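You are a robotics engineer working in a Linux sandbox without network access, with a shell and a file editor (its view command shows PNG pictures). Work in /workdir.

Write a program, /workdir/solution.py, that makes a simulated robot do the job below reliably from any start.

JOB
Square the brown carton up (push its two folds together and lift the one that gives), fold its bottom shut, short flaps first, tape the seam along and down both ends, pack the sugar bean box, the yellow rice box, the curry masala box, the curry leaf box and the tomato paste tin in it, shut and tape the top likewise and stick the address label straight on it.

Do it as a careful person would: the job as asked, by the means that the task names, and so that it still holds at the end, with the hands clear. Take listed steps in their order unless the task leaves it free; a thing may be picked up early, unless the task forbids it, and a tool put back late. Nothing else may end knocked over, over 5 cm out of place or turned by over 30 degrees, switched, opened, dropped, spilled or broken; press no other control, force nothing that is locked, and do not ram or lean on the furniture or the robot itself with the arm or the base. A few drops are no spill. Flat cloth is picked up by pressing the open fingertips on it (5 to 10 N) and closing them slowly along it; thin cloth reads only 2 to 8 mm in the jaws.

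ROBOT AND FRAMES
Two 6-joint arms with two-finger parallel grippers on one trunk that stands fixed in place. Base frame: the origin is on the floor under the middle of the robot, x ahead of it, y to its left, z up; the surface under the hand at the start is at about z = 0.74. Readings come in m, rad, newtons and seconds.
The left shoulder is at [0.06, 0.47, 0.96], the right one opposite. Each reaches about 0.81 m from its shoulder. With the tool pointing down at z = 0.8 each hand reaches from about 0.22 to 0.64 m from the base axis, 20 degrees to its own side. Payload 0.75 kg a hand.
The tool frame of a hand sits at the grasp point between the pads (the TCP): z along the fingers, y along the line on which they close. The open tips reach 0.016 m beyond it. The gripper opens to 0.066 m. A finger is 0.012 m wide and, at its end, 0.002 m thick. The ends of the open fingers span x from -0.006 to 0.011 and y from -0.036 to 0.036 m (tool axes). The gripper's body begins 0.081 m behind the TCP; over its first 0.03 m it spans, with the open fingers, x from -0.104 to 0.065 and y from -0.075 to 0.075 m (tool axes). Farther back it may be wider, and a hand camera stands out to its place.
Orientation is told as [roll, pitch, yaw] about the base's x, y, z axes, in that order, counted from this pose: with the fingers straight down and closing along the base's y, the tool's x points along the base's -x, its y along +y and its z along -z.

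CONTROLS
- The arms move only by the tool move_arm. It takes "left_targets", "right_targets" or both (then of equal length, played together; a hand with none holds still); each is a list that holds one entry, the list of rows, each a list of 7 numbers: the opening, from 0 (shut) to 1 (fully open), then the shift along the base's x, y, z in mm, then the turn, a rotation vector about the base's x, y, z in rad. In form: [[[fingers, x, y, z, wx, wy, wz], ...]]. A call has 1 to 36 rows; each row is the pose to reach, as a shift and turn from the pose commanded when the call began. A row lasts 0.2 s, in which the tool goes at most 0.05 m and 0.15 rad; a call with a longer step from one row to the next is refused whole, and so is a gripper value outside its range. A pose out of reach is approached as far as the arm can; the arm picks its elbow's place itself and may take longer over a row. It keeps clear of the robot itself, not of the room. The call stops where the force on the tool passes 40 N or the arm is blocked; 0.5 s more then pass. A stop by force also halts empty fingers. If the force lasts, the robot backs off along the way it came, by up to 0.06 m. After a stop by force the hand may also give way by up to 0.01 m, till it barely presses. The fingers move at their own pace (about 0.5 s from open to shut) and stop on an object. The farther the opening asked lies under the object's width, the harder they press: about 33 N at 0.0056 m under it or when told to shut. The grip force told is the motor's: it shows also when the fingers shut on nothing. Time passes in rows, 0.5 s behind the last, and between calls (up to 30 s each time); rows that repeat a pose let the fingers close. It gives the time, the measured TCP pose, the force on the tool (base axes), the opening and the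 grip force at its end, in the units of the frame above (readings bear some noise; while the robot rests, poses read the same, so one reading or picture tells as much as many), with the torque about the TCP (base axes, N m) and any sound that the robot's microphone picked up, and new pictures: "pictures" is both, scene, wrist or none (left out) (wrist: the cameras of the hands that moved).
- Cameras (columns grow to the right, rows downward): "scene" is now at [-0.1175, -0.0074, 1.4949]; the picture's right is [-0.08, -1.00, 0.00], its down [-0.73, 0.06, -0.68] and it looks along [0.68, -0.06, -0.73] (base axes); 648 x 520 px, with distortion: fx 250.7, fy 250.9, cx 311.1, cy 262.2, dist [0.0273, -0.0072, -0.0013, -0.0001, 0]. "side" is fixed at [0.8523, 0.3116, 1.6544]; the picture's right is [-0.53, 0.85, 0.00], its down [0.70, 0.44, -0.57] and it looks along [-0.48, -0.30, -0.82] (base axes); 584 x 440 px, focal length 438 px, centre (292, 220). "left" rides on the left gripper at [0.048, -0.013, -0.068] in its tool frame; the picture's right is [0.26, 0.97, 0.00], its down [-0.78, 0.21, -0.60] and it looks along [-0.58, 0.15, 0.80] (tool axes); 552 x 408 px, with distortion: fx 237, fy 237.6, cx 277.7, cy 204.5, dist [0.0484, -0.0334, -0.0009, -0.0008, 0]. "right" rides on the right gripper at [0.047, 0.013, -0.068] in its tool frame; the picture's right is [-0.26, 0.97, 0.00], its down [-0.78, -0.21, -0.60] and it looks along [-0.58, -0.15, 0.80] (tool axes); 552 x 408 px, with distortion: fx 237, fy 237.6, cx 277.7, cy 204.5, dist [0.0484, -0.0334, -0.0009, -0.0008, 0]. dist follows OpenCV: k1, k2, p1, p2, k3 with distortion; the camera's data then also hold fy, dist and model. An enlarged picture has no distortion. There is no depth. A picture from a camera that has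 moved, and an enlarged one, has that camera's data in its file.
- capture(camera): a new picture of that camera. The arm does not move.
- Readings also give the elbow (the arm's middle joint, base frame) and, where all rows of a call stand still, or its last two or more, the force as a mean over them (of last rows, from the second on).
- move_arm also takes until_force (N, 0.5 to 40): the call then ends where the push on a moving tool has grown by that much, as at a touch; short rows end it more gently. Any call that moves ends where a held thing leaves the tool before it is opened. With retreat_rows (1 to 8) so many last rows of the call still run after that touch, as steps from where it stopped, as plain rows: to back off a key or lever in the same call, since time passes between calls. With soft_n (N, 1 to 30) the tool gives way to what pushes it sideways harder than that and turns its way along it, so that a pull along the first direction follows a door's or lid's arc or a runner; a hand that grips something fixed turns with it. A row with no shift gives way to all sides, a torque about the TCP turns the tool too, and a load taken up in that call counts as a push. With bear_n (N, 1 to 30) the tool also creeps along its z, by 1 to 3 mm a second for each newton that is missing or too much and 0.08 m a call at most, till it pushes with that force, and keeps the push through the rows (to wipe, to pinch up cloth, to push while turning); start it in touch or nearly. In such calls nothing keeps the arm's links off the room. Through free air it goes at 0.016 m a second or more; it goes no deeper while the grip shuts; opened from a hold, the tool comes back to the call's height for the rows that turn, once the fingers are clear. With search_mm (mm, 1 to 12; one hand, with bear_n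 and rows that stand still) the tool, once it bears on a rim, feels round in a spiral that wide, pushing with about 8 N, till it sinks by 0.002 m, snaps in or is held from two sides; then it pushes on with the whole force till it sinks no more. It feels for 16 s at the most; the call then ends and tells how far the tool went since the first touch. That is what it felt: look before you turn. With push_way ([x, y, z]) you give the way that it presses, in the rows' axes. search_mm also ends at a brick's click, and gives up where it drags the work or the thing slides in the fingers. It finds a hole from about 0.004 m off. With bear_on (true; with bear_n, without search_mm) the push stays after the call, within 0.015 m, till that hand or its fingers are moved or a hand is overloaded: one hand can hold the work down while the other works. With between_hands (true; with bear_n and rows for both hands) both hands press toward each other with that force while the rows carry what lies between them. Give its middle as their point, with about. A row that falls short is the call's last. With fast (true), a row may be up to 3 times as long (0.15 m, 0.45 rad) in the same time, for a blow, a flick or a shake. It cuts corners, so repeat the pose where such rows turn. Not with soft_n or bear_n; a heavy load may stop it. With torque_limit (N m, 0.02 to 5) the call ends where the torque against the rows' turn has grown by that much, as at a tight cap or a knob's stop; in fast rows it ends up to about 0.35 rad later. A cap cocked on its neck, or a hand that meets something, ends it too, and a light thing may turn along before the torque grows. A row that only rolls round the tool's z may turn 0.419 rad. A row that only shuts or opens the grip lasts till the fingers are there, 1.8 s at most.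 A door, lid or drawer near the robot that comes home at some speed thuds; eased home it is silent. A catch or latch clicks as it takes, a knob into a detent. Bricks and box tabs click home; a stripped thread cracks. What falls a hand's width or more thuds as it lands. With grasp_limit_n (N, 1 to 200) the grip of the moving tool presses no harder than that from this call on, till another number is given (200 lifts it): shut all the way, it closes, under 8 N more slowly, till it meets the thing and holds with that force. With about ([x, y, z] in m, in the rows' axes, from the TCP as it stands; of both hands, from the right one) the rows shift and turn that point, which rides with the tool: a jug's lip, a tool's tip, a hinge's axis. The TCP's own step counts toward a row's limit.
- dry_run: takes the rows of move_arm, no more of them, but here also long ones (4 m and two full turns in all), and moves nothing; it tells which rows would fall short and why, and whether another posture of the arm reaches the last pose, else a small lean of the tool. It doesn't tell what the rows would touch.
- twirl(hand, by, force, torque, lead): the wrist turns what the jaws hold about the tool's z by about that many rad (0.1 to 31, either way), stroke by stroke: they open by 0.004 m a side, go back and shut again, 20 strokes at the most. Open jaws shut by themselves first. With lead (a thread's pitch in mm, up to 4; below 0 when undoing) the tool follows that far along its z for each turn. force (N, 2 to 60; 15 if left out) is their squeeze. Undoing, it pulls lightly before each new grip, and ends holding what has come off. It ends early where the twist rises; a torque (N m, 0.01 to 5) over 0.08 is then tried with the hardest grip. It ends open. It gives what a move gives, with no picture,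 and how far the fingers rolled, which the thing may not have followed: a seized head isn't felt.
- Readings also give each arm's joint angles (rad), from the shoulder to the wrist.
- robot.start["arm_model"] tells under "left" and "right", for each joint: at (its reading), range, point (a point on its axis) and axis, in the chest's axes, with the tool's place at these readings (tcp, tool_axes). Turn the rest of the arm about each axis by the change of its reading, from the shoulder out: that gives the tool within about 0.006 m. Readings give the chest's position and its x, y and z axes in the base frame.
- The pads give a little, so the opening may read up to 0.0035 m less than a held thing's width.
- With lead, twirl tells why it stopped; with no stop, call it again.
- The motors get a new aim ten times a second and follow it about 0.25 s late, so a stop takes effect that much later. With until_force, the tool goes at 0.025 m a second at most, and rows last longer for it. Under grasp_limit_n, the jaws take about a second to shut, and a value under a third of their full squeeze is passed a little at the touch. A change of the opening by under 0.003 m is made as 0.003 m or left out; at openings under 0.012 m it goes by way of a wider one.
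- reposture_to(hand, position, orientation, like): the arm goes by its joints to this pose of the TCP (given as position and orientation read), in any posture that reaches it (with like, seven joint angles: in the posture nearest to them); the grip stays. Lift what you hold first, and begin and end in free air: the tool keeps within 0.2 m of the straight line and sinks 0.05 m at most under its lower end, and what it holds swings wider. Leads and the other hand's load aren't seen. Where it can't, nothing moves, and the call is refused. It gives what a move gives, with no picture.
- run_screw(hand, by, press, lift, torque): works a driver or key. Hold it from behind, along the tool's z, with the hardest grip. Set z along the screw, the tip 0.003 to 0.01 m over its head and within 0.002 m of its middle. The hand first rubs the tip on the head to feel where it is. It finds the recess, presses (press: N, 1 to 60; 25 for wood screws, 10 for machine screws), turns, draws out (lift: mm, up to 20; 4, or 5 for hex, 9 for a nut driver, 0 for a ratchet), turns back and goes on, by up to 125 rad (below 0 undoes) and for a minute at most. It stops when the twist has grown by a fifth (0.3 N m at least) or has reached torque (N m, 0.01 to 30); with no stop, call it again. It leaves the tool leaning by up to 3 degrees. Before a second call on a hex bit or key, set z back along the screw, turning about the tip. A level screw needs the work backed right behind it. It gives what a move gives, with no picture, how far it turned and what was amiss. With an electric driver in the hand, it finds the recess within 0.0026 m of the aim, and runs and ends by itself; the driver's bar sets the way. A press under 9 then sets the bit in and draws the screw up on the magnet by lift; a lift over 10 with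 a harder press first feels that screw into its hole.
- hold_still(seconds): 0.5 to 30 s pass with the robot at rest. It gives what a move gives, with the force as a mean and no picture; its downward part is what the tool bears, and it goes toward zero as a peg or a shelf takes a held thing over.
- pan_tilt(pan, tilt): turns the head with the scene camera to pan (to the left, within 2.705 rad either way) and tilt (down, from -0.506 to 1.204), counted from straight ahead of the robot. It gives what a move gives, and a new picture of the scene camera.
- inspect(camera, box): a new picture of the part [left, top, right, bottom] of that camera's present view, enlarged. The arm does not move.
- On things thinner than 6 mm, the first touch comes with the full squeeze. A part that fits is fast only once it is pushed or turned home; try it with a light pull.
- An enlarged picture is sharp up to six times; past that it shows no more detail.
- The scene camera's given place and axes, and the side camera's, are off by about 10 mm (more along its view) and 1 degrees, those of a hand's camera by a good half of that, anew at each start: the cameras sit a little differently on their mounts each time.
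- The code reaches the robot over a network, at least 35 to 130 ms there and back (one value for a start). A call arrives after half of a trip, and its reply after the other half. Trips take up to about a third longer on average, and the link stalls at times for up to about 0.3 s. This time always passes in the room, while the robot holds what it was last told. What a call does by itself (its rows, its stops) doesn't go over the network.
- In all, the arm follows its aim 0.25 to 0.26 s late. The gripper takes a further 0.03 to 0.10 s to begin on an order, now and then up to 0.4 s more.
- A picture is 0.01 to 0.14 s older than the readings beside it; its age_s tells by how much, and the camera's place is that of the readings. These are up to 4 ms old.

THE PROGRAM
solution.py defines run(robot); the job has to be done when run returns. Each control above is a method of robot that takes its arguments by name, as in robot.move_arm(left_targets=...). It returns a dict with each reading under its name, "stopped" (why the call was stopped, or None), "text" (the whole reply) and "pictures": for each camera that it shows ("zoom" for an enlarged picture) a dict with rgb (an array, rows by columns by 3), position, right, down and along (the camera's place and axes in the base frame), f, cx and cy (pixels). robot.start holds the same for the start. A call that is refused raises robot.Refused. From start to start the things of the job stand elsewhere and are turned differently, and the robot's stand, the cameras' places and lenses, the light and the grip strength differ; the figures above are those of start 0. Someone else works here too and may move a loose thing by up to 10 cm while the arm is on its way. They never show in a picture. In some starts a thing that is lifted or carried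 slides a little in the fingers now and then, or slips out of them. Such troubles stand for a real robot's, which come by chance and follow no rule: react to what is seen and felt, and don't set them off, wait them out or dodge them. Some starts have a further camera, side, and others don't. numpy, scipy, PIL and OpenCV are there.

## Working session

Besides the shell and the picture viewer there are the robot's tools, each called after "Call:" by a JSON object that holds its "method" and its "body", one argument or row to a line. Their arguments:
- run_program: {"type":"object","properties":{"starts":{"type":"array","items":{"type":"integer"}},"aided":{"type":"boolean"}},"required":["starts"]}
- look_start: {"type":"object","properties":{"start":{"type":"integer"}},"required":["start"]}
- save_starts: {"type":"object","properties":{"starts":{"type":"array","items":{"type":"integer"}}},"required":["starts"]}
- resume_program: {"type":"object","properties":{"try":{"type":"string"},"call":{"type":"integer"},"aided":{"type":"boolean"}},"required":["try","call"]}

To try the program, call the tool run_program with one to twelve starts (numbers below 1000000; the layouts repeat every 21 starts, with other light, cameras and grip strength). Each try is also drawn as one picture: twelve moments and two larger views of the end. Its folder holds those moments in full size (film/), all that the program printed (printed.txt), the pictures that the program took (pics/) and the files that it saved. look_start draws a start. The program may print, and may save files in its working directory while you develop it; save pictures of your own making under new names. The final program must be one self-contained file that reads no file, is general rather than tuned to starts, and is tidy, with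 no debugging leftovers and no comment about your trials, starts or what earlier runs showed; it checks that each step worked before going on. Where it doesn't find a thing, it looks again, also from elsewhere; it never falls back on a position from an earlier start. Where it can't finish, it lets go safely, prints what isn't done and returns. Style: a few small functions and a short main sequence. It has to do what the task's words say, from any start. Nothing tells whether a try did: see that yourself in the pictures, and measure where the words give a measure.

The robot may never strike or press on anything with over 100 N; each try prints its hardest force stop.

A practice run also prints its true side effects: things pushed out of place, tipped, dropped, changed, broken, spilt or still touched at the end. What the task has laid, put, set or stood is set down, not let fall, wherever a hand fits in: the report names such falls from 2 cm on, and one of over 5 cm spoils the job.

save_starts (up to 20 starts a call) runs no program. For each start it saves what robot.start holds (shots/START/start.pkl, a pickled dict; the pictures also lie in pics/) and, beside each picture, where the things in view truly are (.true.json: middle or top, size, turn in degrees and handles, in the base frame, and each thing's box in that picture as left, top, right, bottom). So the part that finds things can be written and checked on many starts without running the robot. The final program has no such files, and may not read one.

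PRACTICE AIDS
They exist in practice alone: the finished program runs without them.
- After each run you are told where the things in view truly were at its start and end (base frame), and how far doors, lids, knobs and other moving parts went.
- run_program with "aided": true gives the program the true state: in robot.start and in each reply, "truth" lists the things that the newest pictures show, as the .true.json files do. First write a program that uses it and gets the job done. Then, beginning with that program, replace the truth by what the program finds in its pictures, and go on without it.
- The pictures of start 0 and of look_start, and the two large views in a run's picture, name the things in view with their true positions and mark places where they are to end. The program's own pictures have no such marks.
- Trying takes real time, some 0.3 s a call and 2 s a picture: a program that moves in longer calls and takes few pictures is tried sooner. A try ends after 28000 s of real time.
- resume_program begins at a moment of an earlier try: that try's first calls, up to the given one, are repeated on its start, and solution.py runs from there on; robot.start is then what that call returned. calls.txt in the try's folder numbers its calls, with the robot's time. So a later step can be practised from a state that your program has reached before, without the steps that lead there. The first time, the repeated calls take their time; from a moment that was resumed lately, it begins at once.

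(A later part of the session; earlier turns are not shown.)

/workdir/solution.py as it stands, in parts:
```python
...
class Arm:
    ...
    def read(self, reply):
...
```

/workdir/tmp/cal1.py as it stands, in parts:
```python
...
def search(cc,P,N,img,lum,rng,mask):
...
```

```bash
        shift = max((d for d in shifts if all(arm.margin(joints_for(arm.side, p + d + up * Z, R)) > 0.1 for up in (0, 0.2))),
                    key=lambda d: min(clearance(points + d, solids), 0.03) - 0.02 * norm(d), default=0 * X)
        self.lay(arm, thing, [(p + shift + 0.2 * Z, R), (p + shift, R)])
        self.goods[thing] = pose + shift


def take_stock(job):
    """Measure the robot against the carton, find the things and clear the working place."""
    rig, eyes = job.rig, job.eyes
    rig.park()
    calibrate(rig, eyes)
    job.gun = Gun(rig, eyes)
    bench = job.bench = Bench(rig, eyes, job.gun)
    for thing in GOODS:
        if clearance(filling(thing, bench.goods[thing]), WORKING_PLACE[None]) < 0:
            rig.retry(lambda: bench.set_aside(thing, flat(locate_flat(eyes)[0])), tries=4)


def put_in(job, thing):
    bench, (along, across, up, slide) = job.bench, SLOTS[thing]
    job.see(opened, (-35, -35))
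    box, parts = Box(job.carton, FLOOR), opened(job.carton)
    arm, way_back, held = bench.pick(thing, parts)
    room, way = plan_drop(arm, thing, held, box.at(along, across, up), box, np.array(parts))
    log('drop', round(room, 4))  #D
    if room < -0.003:
        bench.lay(arm, thing, way_back)
        raise Failed(f'there is no room to put the {thing.name} in')
    bench.lay(arm, thing, way, slide * box.m)
    del bench.goods[thing]


def pack(job):
    for thing in GOODS:
        job.rig.retry(lambda: put_in(job, thing), tries=5)
    dbg_packed(job)  #D
E
cat > src/h_label.py <<'E'


# ---------------------------------------------------------------- the label

THIRD = 0.038
LID = 0.0025
LABEL_ACROSS = 0.041


class Label(Held):
    """The address label, pinched by its free end. Its axes start there: along it, to its left, and up."""

    def __init__(self, arm, skew, flip, slope):
        self.arm, self.slope = arm, slope
        self.axes = tool(heading(np.radians(skew)), flip * Z).T
        self.origin = vec(0.005, 0, TIP) - self.axes @ vec(0.015 - 0.00005 * abs(skew), -0.0003 * skew, 0)
        self.pitch = rot(np.cross(Z, heading(np.radians(skew))), 13)

    def taking(self, pose):
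        """The way of the hand to the label on its feeder, and the pose to which it lifts it."""
        axes = about_z(pose[2])
        p, R = self.tool_pose(vec(*pose[:2], TABLE + FEEDER_TOP + 0.006) - 1.5 * THIRD * axes[:, 0], axes @ self.pitch)
        back = 0.03 * unit(R[:, 2] * [1, 1, 0])
        return [(p - back + 0.14 * Z, R), (p - back, R), (p, R), (p + 0.14 * Z, R)]

    def laying(self, box, hang, up=0.0):
        """The tool pose while the label's other end rests on the carton and its loose part slopes by so many degrees."""
        axes = rot(box.w, self.slope) @ np.column_stack([-box.m, box.w, Z])
        fold = box.at(-1.5 * THIRD, LABEL_ACROSS, LID + 0.001 + up) + 2 * THIRD * rot(box.w, hang) @ box.m
        return self.tool_pose(fold - THIRD * axes[:, 0], axes)

    def measure(self, view):
        """See how the label hangs in the fingers; gives how much of its outline was found."""
        arm = self.arm

        def held(x):
            return self.origin + self.axes @ vec(x[0], x[1], 0), self.axes @ about_z(x[2])

        def shape(x):
            origin, axes = held(x)
            at, axes, parts = arm.p + arm.R @ origin, arm.R @ axes, []
            for bend in x[3:]:
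                axes = axes @ about_y(bend)
                parts.append(at + block((0, THIRD), (-0.038, 0.038), (0,)) @ axes.T)
                at = at + THIRD * axes[:, 0]
            return parts

        x, support = fit([view], [LABEL.mask(view, arm.p)], shape, vec(0, 0, 0, 0, 0.22, 0.06),
                         vec(0.005, 0.008, 0.15, 0.05, 0.1, 0.05), (0.025, 0.012, 0.006, 0.004))
        draw(view, 'lab', shape(x)); log('label', (x[:2] * 1000).round(1), np.degrees(x[2:]).round(1), round(support, 2))  #D
        self.origin, self.axes = held(x)
        return support


def plan_label(arm, pose, box):
    """The pinch that has the most room, both at the feeder and on the carton."""
    solids = np.array([STAND, block((0, 1), (-1, 1), (0.6, TABLE)), *on_table(FEEDER[:1], pose), solid((0.247, 0.177, 0.105), box.pose)])

    def merit(skew, flip, slope):
        label = Label(arm, skew, flip, slope)
        ways = label.taking(pose), [label.laying(box, hang) for hang in (45, 0)]
        room = [clearance(p + hand_points(opening) @ R.T, solids) for way, opening in zip(ways, (0.026, 0)) for p, R in way]
        margin = min(arm.posture(way)[1] for way in ways)
        DBG[skew, flip, slope] = (np.round(room, 3), round(margin, 2))  #D
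        return min(*room[:4], 0.008) + min(*room[4:], 0.008) + 0.2 * min(margin, 0.12) - 0.00003 * (abs(skew) + slope)

    best = max(itertools.product(range(30, -91, -15), (1, -1), (30, 38, 46)), key=lambda choice: merit(*choice))
    log(best, DBG[best])  #D
    return Label(arm, *best)


def pressing(box, along, across, up):
    return by_tip(box.at(along, LABEL_ACROSS + across, LID + up), facing(0.27 * box.w - Z, box.m, -box.w))


def pat(rig, box, along):
    """Press one half of the label down with both fingertips of the right hand, and stay on it."""
    way = [pressing(box, along, across, up) for across in (0.025, -0.025, 0) for up in (0.014, -0.005, -0.005, 0.014)]
    rig.move({rig.right: way[:-1]}, speed=0.04)
    rig.show('pat', rig.right); rig.snap(); rig.thing('label')  #D


def fetch_label(job, box):
    """Take the label off its feeder and hold it over its place, with the right hand looking on."""
    rig, (left, right) = job.rig, job.rig.arms
    job.bench.seek_label()
    label = plan_label(left, job.bench.label, box)
    way = label.taking(job.bench.label)
    rig.reach(left, way, 0.4, height=0.95)
    rig.go(left, *way[1], speed=0.1, free=True)
    rig.go(left, *way[2], speed=0.04, free=True)
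    rig.settle(left)
    rig.go(left, grip=0, hold=4)
    rig.show('shut', left)  #D
    rig.go(left, *way[3], speed=0.06)
    rig.sweep(left, left.posture([label.laying(box, 45, 0.08), label.laying(box, 0)])[0])
    rig.go(left, *label.laying(box, 45, 0.03), speed=0.08, free=True)
    rig.settle(left)
    rig.reach(right, [pressing(box, -0.03, -0.05, 0.14), pressing(box, -0.024, 0.025, 0)], 0.62, height=1.0)
    if label.measure(job.eyes.hand(right)) < 0.5:
        raise Failed('the label is not in the fingers')
    rig.thing('label')  #D
    return label


def stick_label(job):
    """Lay the label beside the seam and along it, and pat it down."""
    rig, (left, right) = job.rig, job.rig.arms
    job.see(closing, (90, 90))
    box = Box(job.carton, RIMS[closing])
    label = rig.retry(lambda: fetch_label(job, box))
    rig.go(left, *label.laying(box, 45, 0.012), speed=0.04, free=True)
    rig.settle(left)
    rig.move({left: [label.laying(box, hang) for hang in (45, 35, 25, 15, 7, 0)]}, speed=0.03)
    rig.show('laid', left); rig.snap(); rig.thing('label')  #D
    rig.go(right, *pressing(box, -0.024, 0.025, 0.025), speed=0.1, free=True)
    pat(rig, box, -0.024)
    rig.go(left, grip=0.2, hold=2)
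    back = -0.04 * unit(left.aim_R[:, 2] * [1, 1, 0])
    rig.shift(left, back, speed=0.02)
    rig.shift(left, 0.1 * Z + back / 2, speed=0.08)
    rig.park(left)
    rig.shift(right, 0.025 * Z, speed=0.04)
    pat(rig, box, 0.024)
    rig.shift(right, 0.1 * Z, speed=0.08)
    rig.park(right)
    job.see(closing, (90, 90))
    box = Box(job.carton, RIMS[closing])
    place = box.at(0, LABEL_ACROSS, LID)
    pose = LABEL.find(job.eyes.scene(place, 0.2), place, 0.05, place[2] - TABLE)
    dbg_label(job, box, pose)  #D
    if pose is None or abs(wrap(pose[2] - box.pose[2], np.pi)) > np.radians(10):
        raise Failed('the label does not lie straight on the carton')
E
cat > src/i_main.py <<'E'


# ---------------------------------------------------------------- the job

STEPS = (('finding the things', take_stock, 2),
         ('squaring the carton up', square_up, 1),
         ('standing it up', stand_up, 3),
         ('folding the short bottom flaps', fold_short, 3),
         ('shutting and taping the bottom', lambda job: tape_shut(job, upturned), 3),
         ('tipping the carton on end', tip_on_end, 3),
         ('setting it upright', set_upright, 3),
         ('packing the goods', pack, 1),
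         ('shutting the top', fold_top, 2),
         ('taping the top', lambda job: tape_shut(job, closing), 3),
         ('sticking the label on', stick_label, 1))


def run(robot):
    job = Job(robot)
    for done, (_, step, tries) in enumerate(STEPS):
        try:
            job.rig.retry(lambda: step(job), tries=tries)
        except Failed as trouble:
            with contextlib.suppress(Failed, robot.Refused):
                job.rig.withdraw()
            print(f'Stopped: {trouble}. Not done:', ', '.join(name for name, _, _ in STEPS[done:]))
            return
    print('The carton is packed, taped and labelled.')
E
cat > src/z_dbg.py <<'E'


# ---- development helpers
import pickle, os, traceback, time
np.set_printoptions(precision=4, suppress=True, linewidth=200)
_log=open('log.txt','w',buffering=1); DBG={}; CUR=[None]
def log(*a): print(*a,file=_log)
Rig0=Rig
class Rig(Rig0):
    n=0; t=0
    def note(s,r):
        s.last=r; s.t=r.get('t',s.t); CUR[0]=s
        if r.get('stopped'): log(f'[{s.n}]  STOP',r['stopped'][:130])
        extra=[l for l in r['text'].split('\n') if not l.startswith(('left_','right_','t:','chest','head','left joints','right joints','stop')) and 'times; it' not in l and l and l!='taken' and not re.fullmatch(r'heard: rip(, rip)*',l)]
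        if extra and s.n: log(f'[{s.n}]  text:',str(extra).replace('out of reach, approached as far as the arm can','')[:200])
        return Rig0.note(s,r)
    def call(s,name,**kw):
        s.n+=1
        try: return Rig0.call(s,name,**kw)
        except s.robot.Refused as e: s.n-=1; log(f'[{s.n}] REFUSED',name,str(e)[:150]); raise
    def trouble(s,e): log(f'[{s.n}] TROUBLE',str(e)[:110],*[f'{t.name}:{t.lineno}' for t in traceback.extract_tb(e.__traceback__)[1:] if t.name not in('<lambda>','retry','move','play','go')]); s.show(); s.call('capture',camera='scene'); s.ang()
    def show(s,tag='',*hs):
        for h in hs or s.arms:
            log(f'[{s.n}] {tag} {h.name[0]} p{np.round(h.p,3)} dp{np.round((h.p-h.aim_p)*1000).astype(int)} dR{np.round(np.degrees(rotvec(h.R@h.aim_R.T)),1)} f{np.round(h.force).astype(int)} w{h.width} q{np.round(h.q,1)}')
    def snap(s,cam='scene'):
        if SNAP: return s.call('capture',camera=cam)
    def ang(s,tag=''):
        sh=lambda n:''.join(w[0] if w!='back' else 'k' for w in n.split()[2:])
        if s.last.get('truth'): log(f'[{s.n}]',tag,' '.join(sorted(f"{sh(t['name'])}={t['now']:.0f}" for t in s.last.get('truth',[]) if 'now' in t)),*[(t['centre'],t['yaw'],t['tilt']) for t in s.last.get('truth',[]) if t['name']=='brown carton'])
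    def truth(s,name): return next((t for t in s.last.get('truth') or [] if name in t['name']),None)
    def thing(s,name):
        t=s.truth(name)
        if t: log(f'[{s.n}]',name,[t.get(k) for k in ('centre','yaw','tilt')])
    def keep(s,view,tag,**kw):
        d={k:v for k,v in view.__dict__.items() if k not in('hue','saturation','value')}; d['rgb']=np.uint8(d['rgb'].round())
        pickle.dump(dict(view=d,white=JOB[0].eyes.white,truth=s.last.get('truth'),**kw),open(f'v{s.n:03d}_{tag}.pkl','wb'))
JOB=[None]; THINGS={t.name:t for t in (*GOODS,HANDLE,LABEL)}
def save(job,done):
    class P(pickle.Pickler):
        def persistent_id(s,o):
            if o is job.rig.robot: return ('robot',)
            if o is job.rig.last or isinstance(o,np.ndarray) and o.size>1e5: return ('none',)
            if isinstance(o,Thing): return ('thing',o.name)
            if isinstance(o,type) and globals().get(o.__name__) is o: return ('cls',o.__name__)
    with open(f'ck{job.rig.n}.pkl','wb') as f: P(f).dump((job,done))
    log('checkpoint',job.rig.n,STEPS[done][0],round(job.rig.t),f'cpu {time.process_time():.0f}')
def load(robot,ck):
    class U(pickle.Unpickler):
        def persistent_load(s,i): return robot if i[0]=='robot' else None if i[0]=='none' else THINGS[i[1]] if i[0]=='thing' else globals()[i[1]]
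    job,done=U(open('/workdir/runs/'+ck+'.pkl','rb')).load(); job.rig.note(robot.start); return job,done
def draw(v,name,parts=None,mask=None):
    im=np.clip(v.rgb*1.2,0,255).astype(np.uint8)[...,::-1].copy()
    if mask is not None: cv2.drawContours(im,cv2.findContours(np.uint8(mask),cv2.RETR_LIST,cv2.CHAIN_APPROX_NONE)[0],-1,(0,255,0),1)
    if parts is not None:
        for p in v.project(outline(v,parts)[0]@np.concatenate(parts)): cv2.circle(im,tuple(int(a) for a in p),1,(255,0,255),-1)
    cv2.imwrite(f'{name}{CUR[0].n:03d}.png',im)
def unfold(v,box,W=.0005):
    a=np.arange(-.09,.09,W); ims=[]
    for kind,r in (('top',np.arange(-.122,.122,W)),('near',np.arange(0,-.1,-W))):
        A,B=np.meshgrid(a,r)
        P=box.top-A[...,None]*box.w+(B[...,None]*box.m+.0025*Z if kind=='top' else (B[...,None]+.0025)*Z+.122*box.m)
        im=np.clip(sample(v.rgb,v.project(P))*1.5,0,255).astype(np.uint8)[...,::-1].copy()
        for k in range(0,len(r),int(round(.01/W))): im[k,:8]=255
        im[0]=(0,255,0); ims.append(im)
    return np.vstack(ims)
def dbg_fit(view,shape,x,score,start):
    draw(view,'fit',shape(x)); CUR[0].keep(view,'box',x=x,shape=shape.__name__); log('see',shape.__name__,x[:2].round(4),np.degrees(x[2:]).round(1),round(score,2),start if any(start) else '')
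def dbg_gun(g,view,parts,held,x,support):
    draw(view,'gun',parts); a=g.arm; g.rig.keep(view,'gun',p=a.p,R=a.R,origin=g.origin,axes=g.axes); log('gun',(x[:3]*1000).round(1),np.degrees(x[3:]).round(1),round(support,2))
def dbg_roll(gun,box,pt):
    B=np.array([box.m,box.w,Z]); r=gun.arm
    log(' ',gun.rig.n,pt,(B@(r.p+r.R@(gun.origin+gun.axes@ROLLER)-box.at(pt[0]-.122,0,pt[1]+.0025))*1000).round(),(B@r.force).round(),'r'*gun.rig.last['text'].count('rip'+'')if 0 else 'r'*' '.join(re.findall('heard.*',gun.rig.last['text'])).count('rip'))
def dbg_tape(job,shape):
    box=Box(job.carton,RIMS[shape]); v=job.eyes.scene(box.top,.2); job.rig.keep(v,'tape',x=job.carton,rim=RIMS[shape]); cv2.imwrite(f'tape{job.rig.n:03d}.png',unfold(v,box))
def dbg_held(rig,arm,thing,held=None):
    if held is not None: DBG['held']=held.mean(0)
    if SNAP and rig.robot.start.get('truth'):
        v=JOB[0].eyes.hand(arm); rig.keep(v,'held',name=thing.name,p=arm.p,R=arm.R,held=DBG['held']); t=rig.truth(thing.name)
        if t: log('   in hand',(((vec(*t['centre'])-arm.p)@arm.R-DBG['held'])*1000).round(),t['yaw'],t['tilt'],arm.width)
def dbg_packed(job):
    rig=job.rig; rig.call('capture',camera='scene'); box=Box(job.carton,FLOOR)
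    log(*[(t['name'][:12],((vec(*t['centre'])-box.top)@np.c_[box.m,box.w,Z]).round(3),t['yaw'],t['tilt']) for t in rig.last.get('truth') or [] if t['name'] in [g.name for g in GOODS]])
def dbg_label(job,box,pose):
    log('label at',None if pose is None else (((vec(*pose[:2],0)-box.top)@np.c_[box.m,box.w]).round(4),round(np.degrees(wrap(pose[2]-box.pose[2],np.pi)),1)),round(getattr(LABEL,'dbg',0),2)); job.rig.thing('label'); dbg_tape(job,closing)
def go(robot,ck=None,until=99):
    if isinstance(ck,dict): ck=min(ck,key=lambda k:abs(ck[k]-robot.start['t']))
    job,done=load(robot,ck) if ck else (Job(robot),-1); JOB[0]=job
    for k,(name,step,tries) in enumerate(STEPS):
        if done<k<=until:
            try: job.rig.retry(lambda:step(job),tries=tries)
            except Failed as e:
                log('FAILED',name,e); print('FAILED',name,e); return job
            save(job,k)
    log('DONE'); return job
E
cat > b.sh <<'E'
#!/bin/bash
# b.sh [ck|None] [until] [snap]   dev build
cd /workdir; ck=${1:-None}; [ $ck != None ] && ck="'$ck'"
(cat src/[a-z]_*.py; printf "SNAP=${3:-1}\ndef run(robot): go(robot,$ck,${2:-99})\n") > solution.py && python3 -m py_compile solution.py
E
cat > final.sh <<'E'
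#!/bin/bash
cd /workdir; cat src/[a-y]_*.py | grep -v '#D$' > solution.py && python3 -m py_compile solution.py && python3 -m pyflakes solution.py 2>/dev/null; wc -l solution.py
E
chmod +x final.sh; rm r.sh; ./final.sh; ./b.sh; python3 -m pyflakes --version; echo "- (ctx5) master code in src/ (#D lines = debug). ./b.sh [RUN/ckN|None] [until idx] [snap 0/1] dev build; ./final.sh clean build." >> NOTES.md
```

```text
1790 solution.py
python3.13: No module named pyflakes
```

```bash
cd /workdir && cat > names.py <<'E'
import symtable,builtins,sys,re,ast
src=open('solution.py').read(); top=symtable.symtable(src,'s','exec')
defined={s.get_name() for s in top.get_symbols() if s.is_assigned() or s.is_imported() or s.is_namespace()}
used=set()
def walk(t):
    for s in t.get_symbols():
        if s.is_referenced() and (s.is_global() or t is top):
            used.add(s.get_name())
            if s.get_name() not in defined and not hasattr(builtins,s.get_name()): print('undefined',s.get_name(),t.get_name(),t.get_lineno())
    for c in t.get_children(): walk(c)
walk(top)
print('unused',sorted(defined-used))
meths=[f.name for c in ast.walk(ast.parse(src)) if isinstance(c,ast.ClassDef) for f in c.body if isinstance(f,ast.FunctionDef)]
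print('unused methods',[m for m in meths if not m.startswith('__') and not re.search(r'\.'+m+r'\b',src)])
print('longest',max(map(len,src.split('\n'))))
E
./final.sh; python3 names.py; ./b.sh; python3 names.py
```

```text
1790 solution.py
unused ['run']
unused methods []
longest 138
unused ['os', 'run']
unused methods ['persistent_id', 'persistent_load']
longest 254
```

Call:
{"method": "run_program", "body": {
  "starts": [1,2,3,4,5,6],
  "aided": true
}}

```text
start 1: the program ran to its end; ended at 908 s after 523 calls; force stops 0; side effects: none; picture: runs/070_start1/film.png
truly, at the start (base frame, m): brown carton middle [0.426, 0.125, 0.742], turned -90.0 degrees; sugar bean box middle [0.341, 0.315, 0.761], turned 0.0 degrees; brown carton inside top [0.381, 0.125, 0.828], turned -90.0 degrees; yellow rice box middle [0.427, 0.456, 0.761], turned -118.0 degrees; curry masala box middle [0.52, 0.301, 0.755], turned -105.0 degrees; curry leaf box middle [0.601, 0.196, 0.754], turned -74.0 degrees; tomato paste tin middle [0.321, -0.235, 0.759], turned -90.0 degrees; address label middle [0.641, 0.35, 0.815], turned -90.0 degrees; brown carton back bottom flap middle [0.332, -0.045, 0.752], turned to 0.0 degrees (shut 90.0, open 0.0); brown carton right bottom flap middle [0.336, -0.08, 0.745], turned to -0.0 degrees (shut 90.0, open 0.0); brown carton left bottom flap middle [0.336, 0.16, 0.749], turned to 0.0 degrees (shut 90.0, open 0.0); brown carton left wall middle [0.426, 0.16, 0.749], turned to 2.0 degrees (shut 90.0, open 0.0); brown carton back wall middle [0.426, -0.045, 0.752], turned to 178.0 degrees (shut 90.0, open 0.0); brown carton right wall middle [0.426, -0.08, 0.745], turned to 2.0 degrees (shut 90.0, open 0.0); brown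 carton front bottom flap middle [0.332, 0.125, 0.742], turned to 0.0 degrees (shut 90.0, open 0.0); brown carton left top flap middle [0.516, 0.16, 0.749], turned to 0.0 degrees (shut 90.0, open 0.0)
truly, at the end (base frame, m): brown carton middle [0.366, -0.113, 0.792], turned 159.0 degrees; sugar bean box middle [0.317, -0.01, 0.768], turned 75.0 degrees; brown carton inside top [0.397, -0.032, 0.748], turned 159.0 degrees; yellow rice box middle [0.392, -0.028, 0.764], turned -111.0 degrees; curry masala box middle [0.323, -0.009, 0.804], turned 71.0 degrees; curry leaf box middle [0.397, -0.002, 0.799], turned 69.0 degrees; tomato paste tin middle [0.368, -0.08, 0.804], turned -19.0 degrees; address label middle [0.406, 0.008, 0.845], turned -111.0 degrees; red tape gun middle [0.48, -0.278, 0.769], turned 9.0 degrees; brown carton front top flap middle [0.382, -0.073, 0.843], turned to 90.2 degrees (shut 90.0, open 0.0); brown carton left top flap middle [0.467, -0.061, 0.839], turned to 90.0 degrees (shut 90.0, open 0.0); label feeder middle [0.667, 0.35, 0.777], turned -90.0 degrees
truly, parts that move: brown carton back bottom flap turns from 90 (shut) to 0 (open) degrees: 0 at the start, -1.5 to 90.3 on the way, 90 at the end; brown carton right bottom flap turns from 90 (shut) to 0 (open) degrees: -0 at the start, -0 to 152.2 on the way, 89.7 at the end; brown carton left bottom flap turns from 90 (shut) to 0 (open) degrees: 0 at the start, -3.4 to 139 on the way, 89.7 at the end; brown carton left wall turns from 90 (shut) to 0 (open) degrees: 2 at the start, 2 to 93.2 on the way, 87.8 at the end; brown carton back wall turns from 90 (shut) to 0 (open) degrees: 178 at the start, 45 to 178 on the way, 92.2 at the end; brown carton right wall turns from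 90 (shut) to 0 (open) degrees: 2 at the start, 2 to 135 on the way, 87.8 at the end; brown carton front bottom flap turns from 90 (shut) to 0 (open) degrees: 0 at the start, -1.4 to 90.2 on the way, 90 at the end; brown carton left top flap turns from 90 (shut) to 0 (open) degrees: 0 at the start, 0 to 149 on the way, 90 at the end

start 2: the program ran to its end; ended at 1129 s after 616 calls; force stops 0; side effects: none; picture: runs/070_start2/film.png
truly, at the start (base frame, m): brown carton middle [0.361, -0.011, 0.742], turned -81.0 degrees; sugar bean box middle [0.286, 0.218, 0.761], turned 17.0 degrees; brown carton inside top [0.317, -0.018, 0.828], turned -81.0 degrees; yellow rice box middle [0.464, 0.317, 0.761], turned -90.0 degrees; curry masala box middle [0.504, 0.194, 0.755], turned -90.0 degrees; curry leaf box middle [0.293, 0.375, 0.754], turned 109.0 degrees; tomato paste tin middle [0.293, -0.354, 0.759], turned -59.0 degrees; address label middle [0.635, 0.08, 0.815], turned -104.0 degrees; brown carton left wall middle [0.355, 0.024, 0.749], turned to 2.0 degrees (shut 90.0, open 0.0); brown carton front bottom flap middle [0.268, -0.027, 0.742], turned to 0.0 degrees (shut 90.0, open 0.0); brown carton left bottom flap middle [0.266, 0.009, 0.749], turned to 0.0 degrees (shut 90.0, open 0.0); brown carton back wall middle [0.389, -0.179, 0.752], turned to 178.0 degrees (shut 90.0, open 0.0); brown carton front top flap middle [0.453, 0.004, 0.742], turned to 0.0 degrees (shut 90.0, open 0.0); brown carton left top flap middle [0.444, 0.038, 0.749], turned to 0.0 degrees (shut 90.0, open 0.0); brown carton back bottom flap middle [0.296, -0.194, 0.752], turned to 0.0 degrees (shut 90.0, open 0.0); brown carton back top flap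 middle [0.481, -0.163, 0.752], turned to 0.0 degrees (shut 90.0, open 0.0)
truly, at the end (base frame, m): brown carton middle [0.36, -0.12, 0.792], turned 158.0 degrees; sugar bean box middle [0.323, -0.008, 0.768], turned 72.0 degrees; brown carton inside top [0.392, -0.039, 0.748], turned 158.0 degrees; yellow rice box middle [0.394, -0.042, 0.764], turned -111.0 degrees; curry masala box middle [0.317, -0.013, 0.804], turned -108.0 degrees; curry leaf box middle [0.391, -0.014, 0.799], turned -111.0 degrees; tomato paste tin middle [0.365, -0.08, 0.804], turned 9.0 degrees; address label middle [0.635, 0.08, 0.815], turned -104.0 degrees; red tape gun middle [0.407, -0.478, 0.769], turned -11.0 degrees; brown carton front top flap middle [0.376, -0.079, 0.844], turned to 89.0 degrees (shut 90.0, open 0.0); leaflet middle [0.676, -0.334, 0.873], turned -86.0 degrees; brown carton left top flap middle [0.462, -0.068, 0.839], turned to 90.0 degrees (shut 90.0, open 0.0)
truly, parts that move: brown carton left wall turns from 90 (shut) to 0 (open) degrees: 2 at the start, 2 to 135 on the way, 88.1 at the end; brown carton front bottom flap turns from 90 (shut) to 0 (open) degrees: 0 at the start, -1.4 to 90.3 on the way, 90 at the end; brown carton left bottom flap turns from 90 (shut) to 0 (open) degrees: 0 at the start, -2.8 to 144.9 on the way, 89.7 at the end; brown carton back wall turns from 90 (shut) to 0 (open) degrees: 178 at the start, 45 to 178 on the way, 91.9 at the end; brown carton front top flap turns from 90 (shut) to 0 (open) degrees: 0 at the start, -63.6 to 90.3 on the way, 89 at the end; brown carton left top flap turns from 90 (shut) to 0 (open) degrees: 0 at the start, 0 to 146.2 on the way, 90 at the end; brown carton back bottom flap turns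 from 90 (shut) to 0 (open) degrees: 0 at the start, -1.5 to 90.3 on the way, 90 at the end; brown carton back top flap turns from 90 (shut) to 0 (open) degrees: 0 at the start, -63.4 to 90.3 on the way, 90.3 at the end
FAILED taping the top the tape tore

start 3: the program ran to its end; ended at 211 s after 174 calls; force stops 0; side effects: none; picture: runs/070_start3/film.png
truly, at the start (base frame, m): brown carton middle [0.309, 0.06, 0.742], turned -85.0 degrees; sugar bean box middle [0.284, 0.253, 0.761], turned 0.0 degrees; brown carton inside top [0.264, 0.055, 0.828], turned -85.0 degrees; yellow rice box middle [0.277, 0.369, 0.761], turned 44.0 degrees; curry masala box middle [0.401, 0.408, 0.755], turned 135.0 degrees; curry leaf box middle [0.447, 0.259, 0.754], turned 104.0 degrees; tomato paste tin middle [0.264, -0.303, 0.759], turned -68.0 degrees; address label middle [0.615, 0.319, 0.815], turned -59.0 degrees; brown carton front top flap middle [0.402, 0.068, 0.742], turned to 0.0 degrees (shut 90.0, open 0.0); brown carton left wall middle [0.305, 0.094, 0.749], turned to 2.0 degrees (shut 90.0, open 0.0); brown carton left top flap middle [0.395, 0.103, 0.749], turned to 0.0 degrees (shut 90.0, open 0.0); brown carton back wall middle [0.324, -0.11, 0.752], turned to 178.0 degrees (shut 90.0, open 0.0); brown carton back top flap middle [0.418, -0.101, 0.752], turned to 0.0 degrees (shut 90.0, open 0.0); brown carton front bottom flap middle [0.215, 0.051, 0.742], turned to 0.0 degrees (shut 90.0, open 0.0); brown carton left bottom flap middle [0.216, 0.086, 0.749], turned to 0.0 degrees (shut 90.0, open 0.0); brown carton back bottom flap middle [0.231, -0.118, 0.752], turned to 0.0 degrees (shut 90.0, open 0.0)
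truly, at the end (base frame, m): brown carton middle [0.309, 0.06, 0.742], turned -85.0 degrees; sugar bean box middle [0.284, 0.253, 0.761], turned 0.0 degrees; brown carton inside top [0.264, 0.055, 0.828], turned -85.0 degrees; yellow rice box middle [0.277, 0.369, 0.761], turned 44.0 degrees; curry masala box middle [0.401, 0.408, 0.755], turned 135.0 degrees; curry leaf box middle [0.447, 0.259, 0.754], turned 104.0 degrees; tomato paste tin middle [0.264, -0.303, 0.759], turned -68.0 degrees; address label middle [0.615, 0.319, 0.815], turned -59.0 degrees; brown carton left wall middle [0.305, 0.094, 0.749], turned to 2.0 degrees (shut 90.0, open 0.0); brown carton left bottom flap middle [0.216, 0.086, 0.749], turned to 0.0 degrees (shut 90.0, open 0.0); brown carton back wall middle [0.324, -0.11, 0.752], turned to 178.0 degrees (shut 90.0, open 0.0); brown carton back bottom flap middle [0.231, -0.118, 0.752], turned to 0.0 degrees (shut 90.0, open 0.0); brown carton left top flap middle [0.395, 0.103, 0.749], turned to 0.0 degrees (shut 90.0, open 0.0); brown carton front bottom flap middle [0.215, 0.051, 0.742], turned to 0.0 degrees (shut 90.0, open 0.0); brown carton back top flap middle [0.418, -0.101, 0.752], turned to 0.0 degrees (shut 90.0, open 0.0); brown carton front top flap middle [0.402, 0.068, 0.742], turned to 0.0 degrees (shut 90.0, open 0.0)
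truly, parts that move: brown carton front top flap turns from 90 (shut) to 0 (open) degrees: 0 at the start, 0 to 0 on the way, 0 at the end; brown carton left wall turns from 90 (shut) to 0 (open) degrees: 2 at the start, 2 to 2 on the way, 2 at the end; brown carton left top flap turns from 90 (shut) to 0 (open) degrees: 0 at the start, 0 to 0 on the way, 0 at the end; brown carton back wall turns from 90 (shut) to 0 (open) degrees: 178 at the start, 178 to 178 on the way, 178 at the end; brown carton back top flap turns from 90 (shut) to 0 (open) degrees: 0 at the start, 0 to 0 on the way, 0 at the end; brown carton front bottom flap turns from 90 (shut) to 0 (open) degrees: 0 at the start, 0 to 0 on the way, 0 at the end; brown carton left bottom flap turns from 90 (shut) to 0 (open) degrees: 0 at the start, 0 to 0 on the way, 0 at the end; brown carton back bottom flap turns from 90 (shut) to 0 (open) degrees: 0 at the start, 0 to 0 on the way, 0 at the end
FAILED squaring the carton up the carton has been moved

start 4: the program ran to its end; ended at 410 s after 277 calls; force stops 2, the hardest at 47 N; side effects: none; picture: runs/070_start4/film.png
truly, at the start (base frame, m): sugar bean box middle [0.268, 0.277, 0.761], turned 145.0 degrees; brown carton inside top [0.298, -0.04, 0.828], turned -70.0 degrees; yellow rice box middle [0.376, 0.425, 0.761], turned -30.0 degrees; curry masala box middle [0.588, 0.07, 0.755], turned 70.0 degrees; curry leaf box middle [0.427, 0.285, 0.754], turned -133.0 degrees; tomato paste tin middle [0.271, -0.335, 0.759], turned -90.0 degrees; address label middle [0.56, 0.312, 0.815], turned -76.0 degrees; label feeder middle [0.586, 0.318, 0.777], turned -76.0 degrees; brown carton left bottom flap middle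 [0.243, -0.022, 0.749], turned to 0.0 degrees (shut 90.0, open 0.0); brown carton front bottom flap middle [0.251, -0.056, 0.742], turned to 0.0 degrees (shut 90.0, open 0.0); brown carton left wall middle [0.328, 0.008, 0.749], turned to 2.0 degrees (shut 90.0, open 0.0); brown carton back bottom flap middle [0.308, -0.216, 0.752], turned to 0.0 degrees (shut 90.0, open 0.0); brown carton back wall middle [0.397, -0.185, 0.752], turned to 178.0 degrees (shut 90.0, open 0.0); brown carton left top flap middle [0.412, 0.039, 0.749], turned to 0.0 degrees (shut 90.0, open 0.0); brown carton front top flap middle [0.428, 0.007, 0.742], turned to 0.0 degrees (shut 90.0, open 0.0); brown carton back top flap middle [0.485, -0.153, 0.752], turned to 0.0 degrees (shut 90.0, open 0.0)
truly, at the end (base frame, m): brown carton middle [0.397, 0.235, 0.953], turned -55.0 degrees; sugar bean box middle [0.268, 0.277, 0.761], turned 145.0 degrees; brown carton inside top [0.464, 0.282, 0.9], turned -55.0 degrees; yellow rice box middle [0.376, 0.425, 0.761], turned -30.0 degrees; curry masala box middle [0.612, 0.073, 0.755], turned 81.0 degrees; curry leaf box middle [0.454, 0.342, 0.754], turned -131.0 degrees; tomato paste tin middle [0.271, -0.335, 0.759], turned -90.0 degrees; address label middle [0.56, 0.312, 0.815], turned -76.0 degrees; brown carton left wall middle [0.365, 0.357, 0.878], turned to 87.7 degrees (shut 90.0, open 0.0); brown carton left bottom flap middle [0.42, 0.343, 0.902], turned to 93.2 degrees (shut 90.0, open 0.0); brown carton front bottom flap middle [0.465, 0.282, 0.961], turned to 53.4 degrees (shut 90.0, open 0.0); brown carton left top flap middle [0.302, 0.312, 0.832], turned to 1.3 degrees (shut 90.0, open 0.0); brown carton front top flap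 middle [0.33, 0.188, 0.906], turned to -1.2 degrees (shut 90.0, open 0.0); brown carton back bottom flap middle [0.515, 0.309, 0.871], turned to 48.4 degrees (shut 90.0, open 0.0); brown carton back wall middle [0.473, 0.279, 0.803], turned to 92.3 degrees (shut 90.0, open 0.0); brown carton back top flap middle [0.404, 0.232, 0.759], turned to 5.9 degrees (shut 90.0, open 0.0)
truly, parts that move: brown carton left bottom flap turns from 90 (shut) to 0 (open) degrees: 0 at the start, -0.7 to 153 on the way, 93.2 at the end; brown carton front bottom flap turns from 90 (shut) to 0 (open) degrees: 0 at the start, -1.5 to 90.1 on the way, 53.4 at the end; brown carton left wall turns from 90 (shut) to 0 (open) degrees: 2 at the start, 2 to 135 on the way, 87.7 at the end; brown carton back bottom flap turns from 90 (shut) to 0 (open) degrees: 0 at the start, -1.4 to 90.5 on the way, 48.4 at the end; brown carton back wall turns from 90 (shut) to 0 (open) degrees: 178 at the start, 45 to 178 on the way, 92.3 at the end; brown carton left top flap turns from 90 (shut) to 0 (open) degrees: 0 at the start, -1.5 to 1.3 on the way, 1.3 at the end; brown carton front top flap turns from 90 (shut) to 0 (open) degrees: 0 at the start, -1.2 to 2.9 on the way, -1.2 at the end; brown carton back top flap turns from 90 (shut) to 0 (open) degrees: 0 at the start, -0.2 to 12.7 on the way, 5.9 at the end
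FAILED shutting and taping the bottom the carton in the expected shape was not found

start 5: the program ran to its end; ended at 964 s after 566 calls; force stops 0; side effects: none; picture: runs/070_start5/film.png
truly, at the start (base frame, m): brown carton middle [0.451, 0.085, 0.742], turned -81.0 degrees; sugar bean box middle [0.434, 0.272, 0.761], turned -175.0 degrees; brown carton inside top [0.407, 0.078, 0.828], turned -81.0 degrees; yellow rice box middle [0.271, 0.239, 0.761], turned -56.0 degrees; curry masala box middle [0.317, 0.415, 0.755], turned 169.0 degrees; curry leaf box middle [0.436, 0.432, 0.754], turned 42.0 degrees; tomato paste tin middle [0.244, -0.338, 0.759], turned -107.0 degrees; address label middle [0.675, 0.171, 0.815], turned -126.0 degrees; brown carton back bottom flap middle [0.384, -0.097, 0.752], turned to 0.0 degrees (shut 90.0, open 0.0); brown carton front bottom flap middle [0.358, 0.071, 0.742], turned to 0.0 degrees (shut 90.0, open 0.0); brown carton left bottom flap middle [0.357, 0.106, 0.749], turned to 0.0 degrees (shut 90.0, open 0.0); brown carton back wall middle [0.477, -0.083, 0.752], turned to 178.0 degrees (shut 90.0, open 0.0); brown carton left wall middle [0.446, 0.12, 0.749], turned to 2.0 degrees (shut 90.0, open 0.0); brown carton back top flap middle [0.569, -0.069, 0.752], turned to 0.0 degrees (shut 90.0, open 0.0); brown carton front top flap middle [0.544, 0.099, 0.742], turned to 0.0 degrees (shut 90.0, open 0.0); brown carton left top flap middle [0.535, 0.133, 0.749], turned to 0.0 degrees (shut 90.0, open 0.0)
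truly, at the end (base frame, m): brown carton middle [0.363, -0.115, 0.792], turned 157.0 degrees; sugar bean box middle [0.325, -0.006, 0.768], turned -112.0 degrees; brown carton inside top [0.397, -0.035, 0.748], turned 157.0 degrees; yellow rice box middle [0.395, -0.04, 0.764], turned -112.0 degrees; curry masala box middle [0.321, -0.008, 0.804], turned 70.0 degrees; curry leaf box middle [0.396, -0.01, 0.799], turned -112.0 degrees; tomato paste tin middle [0.368, -0.076, 0.804], turned -40.0 degrees; address label middle [0.405, 0.005, 0.845], turned -112.0 degrees; red tape gun middle [0.428, -0.395, 0.769], turned 27.0 degrees; brown carton front top flap middle [0.38, -0.075, 0.843], turned to 90.1 degrees (shut 90.0, open 0.0); brown carton left top flap middle [0.466, -0.066, 0.839], turned to 90.0 degrees (shut 90.0, open 0.0)
truly, parts that move: brown carton back bottom flap turns from 90 (shut) to 0 (open) degrees: 0 at the start, -1.4 to 90.3 on the way, 90 at the end; brown carton front bottom flap turns from 90 (shut) to 0 (open) degrees: 0 at the start, -1.4 to 90.3 on the way, 90 at the end; brown carton left bottom flap turns from 90 (shut) to 0 (open) degrees: 0 at the start, -0.6 to 147.7 on the way, 89.7 at the end; brown carton back wall turns from 90 (shut) to 0 (open) degrees: 178 at the start, 45 to 178 on the way, 92 at the end; brown carton left wall turns from 90 (shut) to 0 (open) degrees: 2 at the start, 2 to 135 on the way, 88 at the end; brown carton back top flap turns from 90 (shut) to 0 (open) degrees: 0 at the start, -62.1 to 90.3 on the way, 90.3 at the end; brown carton front top flap turns from 90 (shut) to 0 (open) degrees: 0 at the start, -64.5 to 90.3 on the way, 90.1 at the end; brown carton left top flap turns from 90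 (shut) to 0 (open) degrees: 0 at the start, 0 to 147.1 on the way, 90 at the end

start 6: the program ran to its end; ended at 1041 s after 600 calls; force stops 0; side effects: none; picture: runs/070_start6/film.png
truly, at the start (base frame, m): brown carton middle [0.37, -0.054, 0.742], turned -84.0 degrees; sugar bean box middle [0.46, 0.331, 0.761], turned -103.0 degrees; brown carton inside top [0.325, -0.058, 0.828], turned -84.0 degrees; yellow rice box middle [0.297, 0.207, 0.761], turned -29.0 degrees; curry masala box middle [0.44, 0.176, 0.755], turned 24.0 degrees; curry leaf box middle [0.283, 0.305, 0.754], turned -5.0 degrees; tomato paste tin middle [0.26, -0.394, 0.759], turned -61.0 degrees; address label middle [0.645, 0.067, 0.815], turned -51.0 degrees; brown carton front bottom flap middle [0.276, -0.063, 0.742], turned to 0.0 degrees (shut 90.0, open 0.0); brown carton back wall middle [0.386, -0.223, 0.752], turned to 178.0 degrees (shut 90.0, open 0.0); brown carton back bottom flap middle [0.293, -0.232, 0.752], turned to 0.0 degrees (shut 90.0, open 0.0); brown carton left bottom flap middle [0.277, -0.028, 0.749], turned to 0.0 degrees (shut 90.0, open 0.0); brown carton left wall middle [0.366, -0.019, 0.749], turned to 2.0 degrees (shut 90.0, open 0.0); brown carton right bottom flap middle [0.3, -0.267, 0.745], turned to -0.0 degrees (shut 90.0, open 0.0); brown carton right wall middle [0.389, -0.258, 0.745], turned to 2.0 degrees (shut 90.0, open 0.0); brown carton front top flap middle [0.463, -0.045, 0.742], turned to 0.0 degrees (shut 90.0, open 0.0)
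truly, at the end (base frame, m): brown carton middle [0.361, -0.119, 0.792], turned 158.0 degrees; sugar bean box middle [0.32, -0.01, 0.768], turned -111.0 degrees; brown carton inside top [0.394, -0.039, 0.748], turned 158.0 degrees; yellow rice box middle [0.39, -0.042, 0.764], turned -112.0 degrees; curry masala box middle [0.321, -0.013, 0.804], turned 69.0 degrees; curry leaf box middle [0.395, -0.01, 0.799], turned -110.0 degrees; tomato paste tin middle [0.365, -0.08, 0.804], turned 6.0 degrees; address label middle [0.645, 0.067, 0.815], turned -51.0 degrees; red tape gun middle [0.495, -0.448, 0.769], turned 33.0 degrees; brown carton front top flap middle [0.377, -0.079, 0.843], turned to 90.1 degrees (shut 90.0, open 0.0); brown carton left top flap middle [0.464, -0.068, 0.839], turned to 90.0 degrees (shut 90.0, open 0.0)
truly, parts that move: brown carton front bottom flap turns from 90 (shut) to 0 (open) degrees: 0 at the start, -1.4 to 90.3 on the way, 90 at the end; brown carton back wall turns from 90 (shut) to 0 (open) degrees: 178 at the start, 45 to 178 on the way, 92 at the end; brown carton back bottom flap turns from 90 (shut) to 0 (open) degrees: 0 at the start, -1.5 to 90.3 on the way, 90 at the end; brown carton left bottom flap turns from 90 (shut) to 0 (open) degrees: 0 at the start, -2.7 to 148.6 on the way, 89.7 at the end; brown carton left wall turns from 90 (shut) to 0 (open) degrees: 2 at the start, 2 to 93.2 on the way, 88 at the end; brown carton right bottom flap turns from 90 (shut) to 0 (open) degrees: -0 at the start, -0 to 152.2 on the way, 89.7 at the end; brown carton right wall turns from 90 (shut) to 0 (open) degrees: 2 at the start, 2 to 135 on the way, 88 at the end; brown carton front top flap turns from 90 (shut) to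 0 (open) degrees: 0 at the start, -63 to 90.3 on the way, 90.1 at the end
FAILED taping the top the tape tore
```

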